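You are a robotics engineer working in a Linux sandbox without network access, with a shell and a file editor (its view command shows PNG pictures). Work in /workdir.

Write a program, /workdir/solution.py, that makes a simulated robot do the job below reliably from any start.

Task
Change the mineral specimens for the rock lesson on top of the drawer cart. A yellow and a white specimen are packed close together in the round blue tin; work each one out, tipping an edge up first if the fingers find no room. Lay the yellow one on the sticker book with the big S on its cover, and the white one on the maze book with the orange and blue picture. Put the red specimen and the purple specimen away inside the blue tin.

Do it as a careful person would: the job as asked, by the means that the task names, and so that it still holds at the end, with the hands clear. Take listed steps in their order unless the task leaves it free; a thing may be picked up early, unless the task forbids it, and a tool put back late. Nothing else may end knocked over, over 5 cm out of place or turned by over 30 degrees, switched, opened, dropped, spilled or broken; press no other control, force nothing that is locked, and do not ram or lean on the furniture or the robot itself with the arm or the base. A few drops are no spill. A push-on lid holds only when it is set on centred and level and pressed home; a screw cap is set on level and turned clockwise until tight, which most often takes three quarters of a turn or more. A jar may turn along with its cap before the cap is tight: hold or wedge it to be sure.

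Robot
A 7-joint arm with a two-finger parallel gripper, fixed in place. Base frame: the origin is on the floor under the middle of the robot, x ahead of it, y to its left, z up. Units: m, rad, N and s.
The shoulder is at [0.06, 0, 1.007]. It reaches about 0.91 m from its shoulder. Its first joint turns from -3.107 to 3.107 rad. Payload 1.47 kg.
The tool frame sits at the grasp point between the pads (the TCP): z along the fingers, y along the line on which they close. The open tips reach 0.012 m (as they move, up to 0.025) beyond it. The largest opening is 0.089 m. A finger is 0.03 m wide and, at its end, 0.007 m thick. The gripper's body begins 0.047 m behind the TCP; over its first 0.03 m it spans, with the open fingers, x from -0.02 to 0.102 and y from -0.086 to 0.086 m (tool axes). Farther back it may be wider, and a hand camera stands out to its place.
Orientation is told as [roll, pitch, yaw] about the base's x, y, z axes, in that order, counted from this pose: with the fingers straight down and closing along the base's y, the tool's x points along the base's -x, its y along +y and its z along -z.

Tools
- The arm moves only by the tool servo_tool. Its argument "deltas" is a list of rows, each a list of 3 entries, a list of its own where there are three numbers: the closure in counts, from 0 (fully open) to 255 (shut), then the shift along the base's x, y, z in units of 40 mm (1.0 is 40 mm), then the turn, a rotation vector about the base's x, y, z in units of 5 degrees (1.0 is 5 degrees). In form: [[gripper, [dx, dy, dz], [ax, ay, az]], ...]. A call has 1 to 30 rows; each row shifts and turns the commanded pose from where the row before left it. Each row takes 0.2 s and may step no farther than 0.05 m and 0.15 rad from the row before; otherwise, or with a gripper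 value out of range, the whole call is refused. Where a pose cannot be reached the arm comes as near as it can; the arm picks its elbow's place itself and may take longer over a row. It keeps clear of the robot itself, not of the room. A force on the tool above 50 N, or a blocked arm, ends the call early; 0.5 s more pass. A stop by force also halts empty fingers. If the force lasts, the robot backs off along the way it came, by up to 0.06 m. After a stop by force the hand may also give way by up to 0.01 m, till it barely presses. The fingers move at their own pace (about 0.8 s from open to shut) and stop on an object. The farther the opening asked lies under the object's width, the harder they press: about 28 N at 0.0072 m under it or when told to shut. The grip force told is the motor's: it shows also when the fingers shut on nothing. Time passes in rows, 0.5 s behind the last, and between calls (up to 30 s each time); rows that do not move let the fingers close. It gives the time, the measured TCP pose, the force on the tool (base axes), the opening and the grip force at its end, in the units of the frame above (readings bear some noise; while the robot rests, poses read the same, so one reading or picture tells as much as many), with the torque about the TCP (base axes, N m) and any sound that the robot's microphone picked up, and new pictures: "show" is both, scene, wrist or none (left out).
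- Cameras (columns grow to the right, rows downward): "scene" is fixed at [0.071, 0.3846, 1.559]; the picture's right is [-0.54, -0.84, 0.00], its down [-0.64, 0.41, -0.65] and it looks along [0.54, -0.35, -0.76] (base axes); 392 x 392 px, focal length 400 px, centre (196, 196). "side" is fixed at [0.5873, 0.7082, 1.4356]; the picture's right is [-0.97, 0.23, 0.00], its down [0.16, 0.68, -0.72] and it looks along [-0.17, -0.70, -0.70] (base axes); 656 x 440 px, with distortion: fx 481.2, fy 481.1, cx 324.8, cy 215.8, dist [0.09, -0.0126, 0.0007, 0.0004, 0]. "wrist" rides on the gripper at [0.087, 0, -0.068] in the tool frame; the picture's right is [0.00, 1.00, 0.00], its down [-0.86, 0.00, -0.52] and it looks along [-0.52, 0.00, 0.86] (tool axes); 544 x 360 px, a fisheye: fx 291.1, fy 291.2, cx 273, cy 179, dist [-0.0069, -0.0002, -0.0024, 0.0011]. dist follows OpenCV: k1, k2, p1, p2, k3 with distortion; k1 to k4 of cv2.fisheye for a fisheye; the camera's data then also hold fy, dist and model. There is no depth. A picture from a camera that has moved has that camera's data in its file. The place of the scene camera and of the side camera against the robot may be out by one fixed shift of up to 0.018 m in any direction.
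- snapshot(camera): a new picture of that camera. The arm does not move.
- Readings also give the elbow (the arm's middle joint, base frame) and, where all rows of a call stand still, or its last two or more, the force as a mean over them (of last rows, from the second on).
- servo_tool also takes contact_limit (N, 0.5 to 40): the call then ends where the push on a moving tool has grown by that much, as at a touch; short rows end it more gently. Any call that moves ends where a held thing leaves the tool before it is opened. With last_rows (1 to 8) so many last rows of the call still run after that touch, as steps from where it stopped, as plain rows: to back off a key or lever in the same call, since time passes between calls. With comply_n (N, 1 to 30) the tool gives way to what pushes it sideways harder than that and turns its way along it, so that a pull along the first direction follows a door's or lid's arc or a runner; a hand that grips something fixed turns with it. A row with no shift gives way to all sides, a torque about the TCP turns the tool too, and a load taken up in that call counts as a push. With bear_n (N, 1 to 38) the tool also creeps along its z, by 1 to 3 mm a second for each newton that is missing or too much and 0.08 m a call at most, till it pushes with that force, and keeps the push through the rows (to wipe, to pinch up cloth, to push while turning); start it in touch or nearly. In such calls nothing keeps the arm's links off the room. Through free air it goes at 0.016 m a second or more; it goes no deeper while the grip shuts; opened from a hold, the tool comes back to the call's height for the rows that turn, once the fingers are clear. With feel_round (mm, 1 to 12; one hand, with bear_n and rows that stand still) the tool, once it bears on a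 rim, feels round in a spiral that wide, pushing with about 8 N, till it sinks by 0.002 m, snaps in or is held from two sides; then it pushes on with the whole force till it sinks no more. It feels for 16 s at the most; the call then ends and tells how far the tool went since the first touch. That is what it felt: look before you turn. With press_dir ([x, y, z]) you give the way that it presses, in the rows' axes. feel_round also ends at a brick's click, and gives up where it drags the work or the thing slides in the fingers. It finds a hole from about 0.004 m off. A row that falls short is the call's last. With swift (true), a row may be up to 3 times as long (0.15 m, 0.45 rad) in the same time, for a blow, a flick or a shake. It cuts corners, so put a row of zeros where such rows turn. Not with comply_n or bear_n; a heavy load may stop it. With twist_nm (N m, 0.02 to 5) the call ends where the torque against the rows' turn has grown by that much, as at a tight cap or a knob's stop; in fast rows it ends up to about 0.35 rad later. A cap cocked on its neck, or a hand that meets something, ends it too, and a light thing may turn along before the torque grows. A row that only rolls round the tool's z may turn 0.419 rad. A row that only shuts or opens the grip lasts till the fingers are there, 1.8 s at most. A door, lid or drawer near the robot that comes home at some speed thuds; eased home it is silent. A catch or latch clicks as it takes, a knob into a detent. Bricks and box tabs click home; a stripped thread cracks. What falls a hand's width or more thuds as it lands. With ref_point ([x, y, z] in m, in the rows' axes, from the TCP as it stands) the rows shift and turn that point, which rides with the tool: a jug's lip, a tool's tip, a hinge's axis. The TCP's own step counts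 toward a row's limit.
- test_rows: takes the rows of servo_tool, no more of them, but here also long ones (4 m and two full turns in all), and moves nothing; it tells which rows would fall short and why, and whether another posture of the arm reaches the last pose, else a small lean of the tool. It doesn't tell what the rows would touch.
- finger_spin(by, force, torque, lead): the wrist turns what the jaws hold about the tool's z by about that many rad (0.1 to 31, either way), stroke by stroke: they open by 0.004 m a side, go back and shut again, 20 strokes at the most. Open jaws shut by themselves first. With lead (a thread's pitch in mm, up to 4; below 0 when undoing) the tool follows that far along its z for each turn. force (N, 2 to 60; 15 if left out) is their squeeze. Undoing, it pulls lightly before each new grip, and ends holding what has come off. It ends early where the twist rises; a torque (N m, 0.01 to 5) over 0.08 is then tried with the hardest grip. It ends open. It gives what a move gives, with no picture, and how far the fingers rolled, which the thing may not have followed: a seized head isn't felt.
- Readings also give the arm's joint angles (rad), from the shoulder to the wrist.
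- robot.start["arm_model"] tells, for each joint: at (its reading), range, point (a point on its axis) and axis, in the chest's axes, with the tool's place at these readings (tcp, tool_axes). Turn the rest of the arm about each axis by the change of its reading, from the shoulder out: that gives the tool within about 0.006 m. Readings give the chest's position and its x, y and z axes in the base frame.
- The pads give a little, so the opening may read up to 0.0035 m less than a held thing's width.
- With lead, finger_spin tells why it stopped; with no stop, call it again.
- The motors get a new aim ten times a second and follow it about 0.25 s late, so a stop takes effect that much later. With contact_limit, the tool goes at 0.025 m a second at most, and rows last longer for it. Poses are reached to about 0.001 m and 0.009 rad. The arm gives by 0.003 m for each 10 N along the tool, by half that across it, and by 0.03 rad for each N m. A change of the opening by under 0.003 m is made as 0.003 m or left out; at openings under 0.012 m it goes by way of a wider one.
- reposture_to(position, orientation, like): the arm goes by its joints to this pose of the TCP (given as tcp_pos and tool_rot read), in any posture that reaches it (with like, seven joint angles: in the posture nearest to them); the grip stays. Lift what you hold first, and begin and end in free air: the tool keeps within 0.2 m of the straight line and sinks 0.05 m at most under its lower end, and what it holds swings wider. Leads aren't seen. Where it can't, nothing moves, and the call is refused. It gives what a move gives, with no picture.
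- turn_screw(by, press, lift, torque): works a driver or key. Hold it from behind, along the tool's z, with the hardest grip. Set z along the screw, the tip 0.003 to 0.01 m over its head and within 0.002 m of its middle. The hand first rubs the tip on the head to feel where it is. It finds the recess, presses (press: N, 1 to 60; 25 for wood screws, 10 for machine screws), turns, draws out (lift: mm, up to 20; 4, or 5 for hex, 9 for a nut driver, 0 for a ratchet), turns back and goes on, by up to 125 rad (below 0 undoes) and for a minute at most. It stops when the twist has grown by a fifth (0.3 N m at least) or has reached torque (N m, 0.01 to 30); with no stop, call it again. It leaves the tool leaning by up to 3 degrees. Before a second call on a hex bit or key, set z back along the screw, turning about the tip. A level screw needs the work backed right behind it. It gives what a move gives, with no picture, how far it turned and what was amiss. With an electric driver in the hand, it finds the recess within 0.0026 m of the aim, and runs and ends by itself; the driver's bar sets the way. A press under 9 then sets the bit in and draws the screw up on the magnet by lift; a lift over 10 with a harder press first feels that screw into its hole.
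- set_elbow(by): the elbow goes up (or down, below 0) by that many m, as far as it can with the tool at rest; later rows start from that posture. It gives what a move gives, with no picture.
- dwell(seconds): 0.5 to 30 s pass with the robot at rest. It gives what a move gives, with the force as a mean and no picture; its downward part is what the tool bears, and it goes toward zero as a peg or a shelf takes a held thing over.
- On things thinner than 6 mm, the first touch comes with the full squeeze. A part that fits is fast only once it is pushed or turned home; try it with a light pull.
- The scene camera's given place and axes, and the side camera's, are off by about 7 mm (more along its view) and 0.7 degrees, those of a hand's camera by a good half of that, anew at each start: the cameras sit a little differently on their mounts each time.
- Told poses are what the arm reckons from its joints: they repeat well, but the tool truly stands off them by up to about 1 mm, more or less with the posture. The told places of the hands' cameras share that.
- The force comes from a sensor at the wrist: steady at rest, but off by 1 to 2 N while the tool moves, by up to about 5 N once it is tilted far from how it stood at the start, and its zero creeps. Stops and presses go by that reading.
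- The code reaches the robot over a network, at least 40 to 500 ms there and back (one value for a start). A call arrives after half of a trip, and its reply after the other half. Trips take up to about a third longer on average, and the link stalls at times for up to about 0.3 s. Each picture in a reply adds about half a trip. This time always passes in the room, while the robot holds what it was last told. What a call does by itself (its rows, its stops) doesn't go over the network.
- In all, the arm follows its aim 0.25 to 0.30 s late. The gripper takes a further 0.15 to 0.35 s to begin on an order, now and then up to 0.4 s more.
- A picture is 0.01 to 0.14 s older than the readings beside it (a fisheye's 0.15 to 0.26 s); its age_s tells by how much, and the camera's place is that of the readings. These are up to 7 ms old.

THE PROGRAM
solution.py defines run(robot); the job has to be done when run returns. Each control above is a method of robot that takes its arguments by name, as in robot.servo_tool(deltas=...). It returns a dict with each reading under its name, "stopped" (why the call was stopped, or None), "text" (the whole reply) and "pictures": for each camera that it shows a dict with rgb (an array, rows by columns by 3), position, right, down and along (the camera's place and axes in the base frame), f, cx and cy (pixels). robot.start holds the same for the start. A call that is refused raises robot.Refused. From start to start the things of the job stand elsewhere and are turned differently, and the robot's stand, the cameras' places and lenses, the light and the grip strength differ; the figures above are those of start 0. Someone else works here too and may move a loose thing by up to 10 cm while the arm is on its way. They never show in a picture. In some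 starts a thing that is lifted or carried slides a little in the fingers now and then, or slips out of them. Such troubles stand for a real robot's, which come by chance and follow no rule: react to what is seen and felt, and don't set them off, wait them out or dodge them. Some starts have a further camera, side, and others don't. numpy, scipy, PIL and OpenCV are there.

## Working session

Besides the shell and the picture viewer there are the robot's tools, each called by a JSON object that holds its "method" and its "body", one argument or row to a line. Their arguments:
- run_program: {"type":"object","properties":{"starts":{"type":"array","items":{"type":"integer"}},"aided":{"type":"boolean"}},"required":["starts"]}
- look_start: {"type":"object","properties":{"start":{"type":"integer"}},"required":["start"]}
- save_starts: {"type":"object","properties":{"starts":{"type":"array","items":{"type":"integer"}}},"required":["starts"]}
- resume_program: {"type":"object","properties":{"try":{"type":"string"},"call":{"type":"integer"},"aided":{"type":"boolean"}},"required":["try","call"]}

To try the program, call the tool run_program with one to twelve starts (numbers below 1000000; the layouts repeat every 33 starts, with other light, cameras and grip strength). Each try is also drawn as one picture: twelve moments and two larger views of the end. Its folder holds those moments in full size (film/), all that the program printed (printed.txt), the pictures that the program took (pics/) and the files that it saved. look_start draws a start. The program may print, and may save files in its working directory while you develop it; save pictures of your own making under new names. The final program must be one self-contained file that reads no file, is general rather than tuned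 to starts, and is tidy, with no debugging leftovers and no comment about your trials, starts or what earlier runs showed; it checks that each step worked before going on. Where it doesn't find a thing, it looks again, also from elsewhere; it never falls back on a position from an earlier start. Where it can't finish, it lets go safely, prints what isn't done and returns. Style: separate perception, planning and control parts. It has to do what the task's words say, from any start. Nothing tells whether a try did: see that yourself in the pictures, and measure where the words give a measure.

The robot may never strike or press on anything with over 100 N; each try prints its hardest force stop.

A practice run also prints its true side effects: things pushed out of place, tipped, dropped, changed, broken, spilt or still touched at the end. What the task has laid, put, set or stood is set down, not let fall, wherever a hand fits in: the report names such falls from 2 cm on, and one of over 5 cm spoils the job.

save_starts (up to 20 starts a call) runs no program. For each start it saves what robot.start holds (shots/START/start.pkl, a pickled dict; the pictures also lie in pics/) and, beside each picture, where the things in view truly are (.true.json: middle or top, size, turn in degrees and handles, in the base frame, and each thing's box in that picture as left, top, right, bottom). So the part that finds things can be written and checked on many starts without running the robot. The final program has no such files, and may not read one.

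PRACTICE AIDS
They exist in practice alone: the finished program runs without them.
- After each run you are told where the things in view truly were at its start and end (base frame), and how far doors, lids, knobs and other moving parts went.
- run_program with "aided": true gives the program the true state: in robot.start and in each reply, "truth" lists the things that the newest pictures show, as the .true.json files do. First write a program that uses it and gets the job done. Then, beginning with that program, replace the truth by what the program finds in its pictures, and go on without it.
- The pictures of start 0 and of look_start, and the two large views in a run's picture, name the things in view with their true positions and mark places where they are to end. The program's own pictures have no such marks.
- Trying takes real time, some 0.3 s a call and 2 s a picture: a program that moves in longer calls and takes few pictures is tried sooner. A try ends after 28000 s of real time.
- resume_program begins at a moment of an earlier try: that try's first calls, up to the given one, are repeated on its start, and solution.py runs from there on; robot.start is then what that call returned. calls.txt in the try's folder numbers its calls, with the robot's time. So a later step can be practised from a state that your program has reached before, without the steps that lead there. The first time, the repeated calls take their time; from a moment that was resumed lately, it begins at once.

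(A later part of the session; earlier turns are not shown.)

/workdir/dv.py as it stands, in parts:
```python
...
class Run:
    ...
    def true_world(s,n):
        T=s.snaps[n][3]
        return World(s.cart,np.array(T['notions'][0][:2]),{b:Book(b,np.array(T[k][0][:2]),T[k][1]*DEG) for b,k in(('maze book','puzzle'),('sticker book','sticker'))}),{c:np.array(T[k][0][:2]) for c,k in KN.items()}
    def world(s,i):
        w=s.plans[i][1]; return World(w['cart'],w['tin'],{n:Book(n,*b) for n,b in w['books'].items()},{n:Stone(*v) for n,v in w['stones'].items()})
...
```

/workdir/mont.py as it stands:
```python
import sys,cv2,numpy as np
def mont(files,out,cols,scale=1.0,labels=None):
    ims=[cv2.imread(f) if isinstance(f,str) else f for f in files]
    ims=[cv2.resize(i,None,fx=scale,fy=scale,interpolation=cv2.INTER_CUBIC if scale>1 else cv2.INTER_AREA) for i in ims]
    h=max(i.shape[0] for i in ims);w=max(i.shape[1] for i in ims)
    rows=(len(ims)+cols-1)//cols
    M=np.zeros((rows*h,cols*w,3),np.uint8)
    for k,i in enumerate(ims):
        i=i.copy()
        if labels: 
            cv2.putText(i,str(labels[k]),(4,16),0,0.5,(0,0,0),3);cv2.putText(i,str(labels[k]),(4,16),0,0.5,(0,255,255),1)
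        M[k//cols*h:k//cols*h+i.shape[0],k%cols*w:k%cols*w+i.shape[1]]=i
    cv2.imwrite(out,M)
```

View /workdir/v/a.png

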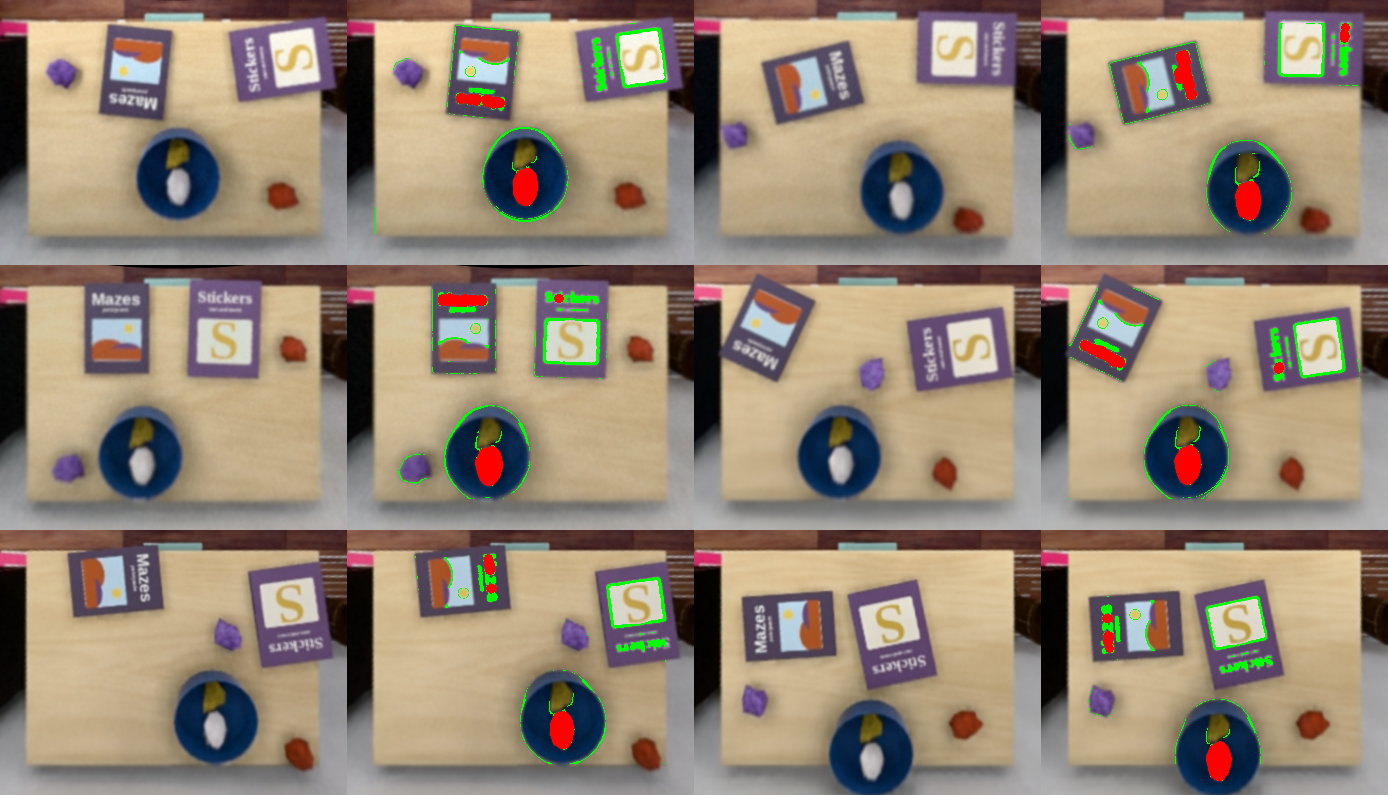

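```bash
cd /workdir && cat > seg.sh <<'EOF'
awk -v a=$2 -v b=$3 '/^[0-9]+ /{n=$1} n>=a&&n<=b' /workdir/runs/$1/dbg.txt | grep -v snap | grep -v " 1 rows  " | grep -v merge_views | sed 's/contact_limit/cl/; s/stopped in row/STOP/; s/ J7 [^ ]*//' | cut -c1-135
EOF
sh seg.sh 010_start8 28 36; echo; sh seg.sh 010_start8 99 135 | grep -v "0.088"; echo; sh seg.sh 010_start3 54 70; echo;  sh seg.sh 010_start9 104 124
```

```text
28 t 49.6 2 rows  [0.5786, 0.2259, 0.8853] [  0   0 -10] g 121 0.0465 0.0 [-0.1, -0.2, -0.1] 
29 t 54.7 22 rows {'cl': 3.5} [0.5785, 0.226, 0.8209] [  0   0 -10] g 121 0.0465 0.0 [-0.1, 0.0, 0.1] 
  * still_there ['yellow'] -> True 0.0s
32 t 58.1 2 rows  [0.5786, 0.2259, 0.8215] [  0   0 -10] g 181 0.0314 15.8 [0.0, -0.1, 0.1] 
      truth pyrite [0.572, 0.226, 0.805] 180.0 0
33 t 59.4 3 rows  [0.5784, 0.226, 0.8267] [  0   0 -10] g 181 0.0314 0.0 [-0.3, -0.1, 0.1] 
      truth pyrite [0.572, 0.226, 0.805] -180.0 0
34 t 60.8 6 rows {'cl': 3.5} [0.5785, 0.226, 0.8268] [  0   0 -10] g 181 0.0314 15.1 [0.0, -0.2, 0.3] STOP 4: the force on the tool cha
35 t 62.3 2 rows  [0.5785, 0.226, 0.8268] [  0   0 -10] g 142 0.0393 0.0 [-0.1, -0.1, -0.2] 
36 t 64.0 5 rows  [0.5779, 0.2256, 0.8838] [  0   0 -10] g 142 0.0393 0.0 [-0.2, -0.3, -0.2] 

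  * plan_grasp ['red'] -> Grasp(Pose([0.6695 0.3586 0.7953] yaw 10 lean 16) open 0.0545 w 0.0385 cost 1.88) 0.2s
  * plan_placing ['red', 'tin'] -> Pose([0.6279 0.2362 0.7993] yaw 20 lean 16) 0.3s
100 t 170.5 15 rows  [0.6624, 0.3572, 0.8834] [  0 -16  10] g 99 0.0541 0.1 [-0.2, 0.0, 0.0] 
101 t 171.7 2 rows  [0.6624, 0.3572, 0.8834] [  0 -16  10] g 99 0.0541 0.1 [-0.3, -0.1, 0.1] 
102 t 176.8 22 rows {'cl': 3.5} [0.6621, 0.3579, 0.8194] [  0 -16  10] g 99 0.0541 0.0 [-0.1, 0.0, 0.0] 
  * still_there ['red'] -> True 0.0s
105 t 180.0 2 rows  [0.6625, 0.3576, 0.8203] [  0 -16  10] g 162 0.0383 16.2 [-0.2, 0.2, 2.3] 
      truth jasper [0.667, 0.359, 0.801] 17.0 1
106 t 181.3 3 rows  [0.6629, 0.3579, 0.8246] [  0 -16  10] g 162 0.038 0.1 [-0.2, -0.1, -0.1] 
      truth jasper [0.668, 0.359, 0.801] 19.0 0
107 t 181.9 6 rows {'cl': 3.5} [0.6629, 0.3581, 0.8262] [  0 -16  10] g 162 0.0327 2.6 [0.4, 0.2, 2.6] STOP 1: the held thing left the 
      truth jasper [0.669, 0.357, 0.801] 16.0 1
108 t 183.6 5 rows  [0.6633, 0.3578, 0.8833] [  0 -16  10] g 162 0.0317 0.0 [0.3, -0.3, -0.6] 
      truth jasper [0.669, 0.357, 0.801] 16.0 0
  * plan_grasp ['red'] -> Grasp(Pose([0.6664 0.3566 0.7958] yaw 30 lean 18) open 0.0557 w 0.0397 cost 3.80) 0.2s
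  * plan_placing ['red', 'tin'] -> Pose([0.625  0.223  0.7998] yaw -15 lean 18) 0.3s
124 t 208.0 18 rows  [0.6597, 0.3532, 0.8831] [  0 -18  30] g 95 0.0554 0.1 [-0.1, 0.2, 0.1] 
125 t 209.1 2 rows  [0.6598, 0.3531, 0.8831] [  0 -18  30] g 95 0.0554 0.1 [0.0, 0.1, 0.2] 
126 t 214.2 22 rows {'cl': 3.5} [0.6601, 0.3524, 0.8187] [  0 -18  30] g 95 0.0554 0.1 [-0.2, 0.1, 0.0] 
  * still_there ['red'] -> True 0.0s
129 t 218.4 2 rows  [0.6603, 0.3538, 0.8236] [  0 -18  30] g 158 0.0304 12.2 [-3.4, -1.9, 8.5] 
      truth jasper [0.673, 0.362, 0.8] 16.0 0
130 t 219.7 2 rows  [0.6603, 0.3548, 0.8261] [  0 -18  30] g 188 0.0228 6.6 [-2.3, -0.8, 9.2] 
      truth jasper [0.675, 0.362, 0.8] 16.0 0
131 t 221.0 2 rows  [0.6603, 0.3555, 0.8279] [  0 -19  30] g 210 0.0172 11.6 [-2.8, -0.2, 11.2] 
      truth jasper [0.677, 0.363, 0.8] 16.0 0
132 t 223.4 2 rows  [0.6603, 0.356, 0.8278] [  0 -19  30] g 183 0.0248 0.0 [-0.3, 0.2, -0.2] 
      truth jasper [0.681, 0.365, 0.801] 22.0 0
133 t 225.3 6 rows  [0.66, 0.3532, 0.884] [  0 -18  30] g 183 0.0248 0.1 [0.1, -0.1, -0.2] 

  * plan_grasp ['red'] -> Grasp(Pose([0.6656 0.3188 0.7958] yaw -30 lean 18) open 0.0582 w 0.0422 cost 3.82) 0.3s
  * plan_placing ['red', 'tin'] -> Pose([0.6273 0.2166 0.7998] yaw 0 lean 18) 0.3s
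56 t 92.8 10 rows  [0.6587, 0.3233, 0.8828] [  0 -18 -30] g 88 0.058 0.1 [0.8, 0.1, -0.1] 
57 t 94.0 2 rows  [0.6582, 0.3233, 0.8826] [  0 -18 -30] g 88 0.058 0.0 [0.7, -0.2, 0.0] 
58 t 99.2 22 rows {'cl': 3.5} [0.6581, 0.3226, 0.8182] [  0 -18 -30] g 88 0.058 0.1 [0.8, -0.1, 0.0] 
  * still_there ['red'] -> True 0.0s
61 t 103.0 2 rows  [0.6584, 0.3232, 0.8196] [  0 -18 -30] g 151 0.0416 16.5 [0.9, 0.0, 2.3] 
      truth jasper [0.663, 0.318, 0.801] 101.0 1
62 t 104.4 3 rows  [0.6575, 0.3224, 0.8234] [  0 -18 -30] g 151 0.0408 14.5 [0.8, 0.0, -0.3] 
      truth jasper [0.663, 0.317, 0.804] 101.0 2
  * plan_placing ['red', 'tin'] -> Pose([0.6288 0.2166 0.7998] yaw 0 lean 18) 0.3s
63 t 106.2 4 rows  [0.658, 0.3232, 0.8708] [  0 -18 -30] g 151 0.0408 14.5 [0.8, -0.1, -0.6] 
      truth jasper [0.663, 0.318, 0.851] 101.0 2
64 t 108.6 5 rows  [0.6197, 0.2173, 0.8708] [  0 -18   0] g 151 0.0393 16.0 [0.7, 0.2, -0.5] 
      truth jasper [0.628, 0.215, 0.85] 134.0 6
  * goal_in_place ['tin'] -> True 0.0s
67 t 112.6 18 rows {'cl': 3.5} [0.6213, 0.2167, 0.8547] [  0 -18   0] g 151 0.0393 16.3 [1.0, 0.1, 0.7] STOP 9: the force on the tool c
      truth quartz [0.624, 0.216, 0.809] 180.0 3
      truth jasper [0.63, 0.214, 0.834] 134.0 6
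      truth quartz [0.624, 0.217, 0.808] 180.0 0
      truth jasper [0.629, 0.214, 0.839] 134.0 6
      truth jasper [0.626, 0.215, 0.838] 134.0 6
70 t 116.5 13 rows {'cl': 3.5} [0.6186, 0.2171, 0.8548] [  0 -18   0] g 151 0.0393 15.9 [0.8, -0.1, 0.9] STOP 5: the force on the tool 
      truth quartz [0.624, 0.217, 0.808] 180.0 2
      truth jasper [0.627, 0.215, 0.834] 134.0 6
      truth notions [0.6, 0.215, 0.81] -180.0 0

104 t 177.6 6 rows  [0.6165, -0.1226, 0.8989] [  0   9 -90] g 0 0.0889 0.0 [0.2, 0.3, 0.1] 
107 t 180.4 3 rows  [0.6166, -0.148, 0.8827] [  0  25 -90] g 0 0.0889 0.1 [0.1, 0.0, 0.2] 
  * plan_grasp ['purple'] -> Grasp(Pose([ 0.6207 -0.0753  0.7912] yaw -65 lean 0) open 0.0526 w 0.0366 cost 0.23) 0.7s
  * plan_placing ['purple', 'tin'] -> Pose([0.639  0.1905 0.7952] yaw -60 lean 0) 1.4s
110 t 185.7 5 rows  [0.6192, -0.0749, 0.8843] [  0   0 -65] g 104 0.0529 0.3 [-0.1, 0.6, -0.1] 
111 t 186.8 2 rows  [0.6193, -0.075, 0.8844] [  0   0 -65] g 104 0.0529 0.0 [-0.1, 0.1, 0.3] 
112 t 192.1 23 rows {'cl': 3.5} [0.6194, -0.0756, 0.8149] [  0   0 -65] g 104 0.0529 0.0 [-0.1, 0.1, 0.2] 
  * still_there ['purple'] -> True 0.0s
115 t 195.5 2 rows  [0.6197, -0.0757, 0.8155] [  0   0 -65] g 167 0.0374 21.8 [-0.1, 0.0, 0.0] 
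      truth amethyst [0.62, -0.074, 0.803] 55.0 0
116 t 196.9 3 rows  [0.6193, -0.0753, 0.82] [  0   0 -65] g 167 0.0374 21.2 [-0.1, 0.0, -0.5] 
      truth amethyst [0.62, -0.073, 0.808] 55.0 0
  * plan_placing ['purple', 'tin'] -> Pose([0.6345 0.1861 0.7952] yaw -45 lean 0) 1.3s
117 t 199.7 4 rows  [0.6189, -0.0757, 0.8669] [  0   0 -65] g 167 0.0374 21.8 [0.0, 0.0, -0.4] 
      truth amethyst [0.619, -0.074, 0.855] 55.0 0
118 t 202.6 11 rows  [0.634, 0.1862, 0.8676] [  0   0 -45] g 167 0.0374 21.7 [-0.1, 0.1, -0.5] 
      truth amethyst [0.633, 0.188, 0.855] 72.0 3
      truth amethyst [0.633, 0.189, 0.856] 72.0 3
  * goal_in_place ['tin'] -> True 0.0s
121 t 208.2 18 rows {'cl': 3.5} [0.6336, 0.1868, 0.8242] [  0   0 -45] g 167 0.0374 21.7 [-0.5, 0.0, -0.3] 
      truth amethyst [0.632, 0.189, 0.812] 72.0 3
122 t 210.8 14 rows {'cl': 3.5} [0.6338, 0.1864, 0.8197] [  0   0 -45] g 167 0.0374 21.2 [-0.3, 0.2, 0.8] STOP 9: the force on the tool
      truth amethyst [0.633, 0.189, 0.808] 72.0 3
123 t 212.3 2 rows  [0.6338, 0.1864, 0.8196] [  0   0 -45] g 125 0.0454 0.0 [-0.4, 0.2, 0.2] 
      truth amethyst [0.632, 0.189, 0.807] 72.0 0
124 t 214.4 6 rows  [0.6338, 0.1865, 0.884] [  0   0 -45] g 125 0.0454 0.1 [-0.3, -0.1, 0.6] 
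```

```bash
cd /workdir && grep -B1 "truth notions" runs/010_start9/dbg.txt | cut -c1-120 | tail -8; grep -n "truth notions" runs/010_start9/dbg.txt | head; python - <<'EOF'
import re,glob,numpy as np
for d in sorted(glob.glob('/workdir/runs/010_start*')):
    L=[l for l in open(d+'/dbg.txt').read().splitlines() if 'truth' not in l and 'snap' not in l]; o=[]
    fz=lambda l: float(re.findall(r'\[[^\]]*, ([^\],]*)\] J7',l)[0])
    for i,l in enumerate(L):
        if 'still_there' in l and 'True' in l and ' 3 rows' in L[i+2] and len(o)<5: o.append('%s %.1f'%(l.split("'")[1][0],fz(L[i+2])-(fz(L[i-1])+fz(L[i-2]))/2))
    print(d[-7:],*o,end=' | ')
EOF
```

```text
      truth jasper [0.671, 0.281, 0.801] 10.0 0
      truth notions [0.65, 0.161, 0.81] 180.0 0
--
      truth quartz [0.674, 0.163, 0.808] 178.0 0
      truth notions [0.65, 0.166, 0.81] 180.0 0
--
      truth jasper [0.678, 0.169, 0.805] -4.0 0
      truth notions [0.651, 0.167, 0.81] 180.0 0
6:      truth notions [0.65, 0.161, 0.81] 180.0 0
81:      truth notions [0.65, 0.166, 0.81] 180.0 0
142:      truth notions [0.651, 0.167, 0.81] 180.0 0
_start1 y -0.9 w -0.5 p -0.5 | start10 y -0.9 w -0.8 r -0.5 p -0.7 | start11 y -1.0 w -0.6 r -0.6 p -0.5 | start12 y -1.0 w -0.8 r -0.1 p -0.8 | start13 y -0.8 w -0.7 r -0.6 p -0.8 | _start2 y -0.8 r -1.0 r -0.4 w -0.7 p -0.8 | _start3 y -0.9 r -0.3 p -0.3 | _start5 y -0.9 r -0.6 r -0.4 p -0.6 r -0.4 | _start6 y -1.0 w -0.8 r -0.7 p -1.0 | _start7 y -0.9 r -0.6 r -0.6 r -0.8 p -0.6 | _start8 y 0.2 y -1.1 w -0.9 r -0.2 r -0.7 | _start9 y -1.1 w -0.9 r -0.5 p -0.7 | 
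```

```bash
cd /workdir && sed -n 70,84p runs/010_start9/dbg.txt | cut -c1-130; cat > t8.py <<'EOF'
from dv import *
for d in sorted(glob.glob('runs/0[01][09]_start*')):
    r=Run(d[5:]); W=r.world(0); n=list(r.snaps)[7]; TW,T=r.true_world(n)
    print(d[9:],'tin',np.round((W.tin-TW.tin)*1e3,1),'y',np.round((W.stones['yellow'].centre-T['yellow'])*1e3,1),'w',np.round((W.stones['white'].centre-T['white'])*1e3,1),'back %.4f'%(W.wall-.024),np.round(r.mount[:3]*1e3,1))
EOF
python t8.py
```

```text
  * merge_views [] -> Stone([0.6733 0.1611] z 0.8120) 0.0s
  * plan_grasp ['white'] -> Grasp(Pose([0.6732 0.1623 0.7968] yaw 5 lean 6) open 0.0494 w 0.0344 cost 0.70) 0.3s
  * plan_placing ['white', 'maze book'] -> Pose([ 0.4516 -0.0278  0.7978] yaw -5 lean 6) 0.3s
50 t 82.6 14 rows  [0.6699, 0.1635, 0.8835] [ 0 -6  5] g 113 0.0497 0.1 [-0.2, -0.2, 0.0] J7 -3.065 
51 t 83.8 2 rows  [0.6699, 0.1629, 0.8834] [ 0 -6  5] g 113 0.0497 0.1 [-0.1, -0.3, 0.0] J7 -3.063 
52 t 88.9 22 rows {'contact_limit': 3.5} [0.6703, 0.1628, 0.8198] [ 0 -6  5] g 113 0.0497 0.1 [0.2, -0.1, 0.3] J7 -3.004 
53 t 89.8 1 rows  [0.6701, 0.1627, 0.8199] [ 0 -6  5] g 113 0.0497 0.1 [0.3, -0.2, 0.3] J7 -3.004 
54 snap wrist
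  * still_there ['white'] -> True 0.0s
55 t 92.4 2 rows  [0.6706, 0.1629, 0.821] [ 0 -6  5] g 173 0.0356 22.0 [0.1, -0.7, 2.7] J7 -3.004 
      truth quartz [0.674, 0.163, 0.808] 178.0 0
      truth notions [0.65, 0.166, 0.81] 180.0 0
56 t 93.8 3 rows  [0.6701, 0.1622, 0.8245] [ 0 -6  5] g 173 0.0356 21.8 [-0.2, -0.7, -0.6] J7 -3.004 
      truth quartz [0.674, 0.163, 0.812] 178.0 0
  * plan_placing ['white', 'maze book'] -> Pose([ 0.4516 -0.0278  0.7978] yaw -5 lean 6) 0.3s
start0 tin [0.6 0.8] y [ 2.8 -1.5] w [-1.6 -1.4] back 0.7395 [ 0.   4.  -5.4]
start4 tin [-0.1 -0.1] y [ 1.9 -0.8] w [-1.3 -0.6] back 0.6925 [-0.4  1.5 -4.8]
start1 tin [-0.   1.5] y [2.2 0.4] w [-1.5  0.7] back 0.6405 [-2.6 -3.1  0.7]
start10 tin [-0.3 -0.6] y [ 0.7 -2.2] w [-2.5 -2.1] back 0.6905 [ 1.6 -0.7  7. ]
start11 tin [ 1.1 -0.3] y [ 3.  -1.1] w [-1.  -0.8] back 0.7425 [1.6 2.2 1. ]
start12 tin [0.4 0. ] y [ 3.  -1.9] w [-1.6 -1.7] back 0.6905 [ 3.5 -1.5  6.5]
start13 tin [-0.1 -0.5] y [ 2.3 -1. ] w [-2.5 -0.7] back 0.6405 [ 2.1 -0.3 -4.4]
start2 tin [-0.4 -0.4] y [ 1.7 -2.3] w [-132.3  -67.6] back 0.7385 [-3.7  3.3 -1.1]
start3 tin [-0.1 -1.8] y [ 1.8 -1.4] w [-186.7  -95.7] back 0.6915 [ -0.4  -0.9 -11.9]
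start5 tin [0.1 1.7] y [ 2.2 -0.5] w [-244.1  -41.8] back 0.6905 [-1.   2.6 10. ]
start6 tin [ 0.5 -0.4] y [ 1.7 -1.2] w [-1.6 -1. ] back 0.6905 [-0.4  1.7  1.5]
start7 tin [0.2 0.6] y [ 2.  -1.7] w [-167.9 -127.8] back 0.7405 [3.6 5.2 3.7]
start8 tin [ 0.2 -1.3] y [ 1.7 -1.1] w [-1.  -1.1] back 0.6915 [ 2.1 -4.6 -2.9]
start9 tin [1.4 0.9] y [ 3.3 -0.8] w [-0.6 -0.7] back 0.7415 [ 2.9  4.5 -2.6]
```

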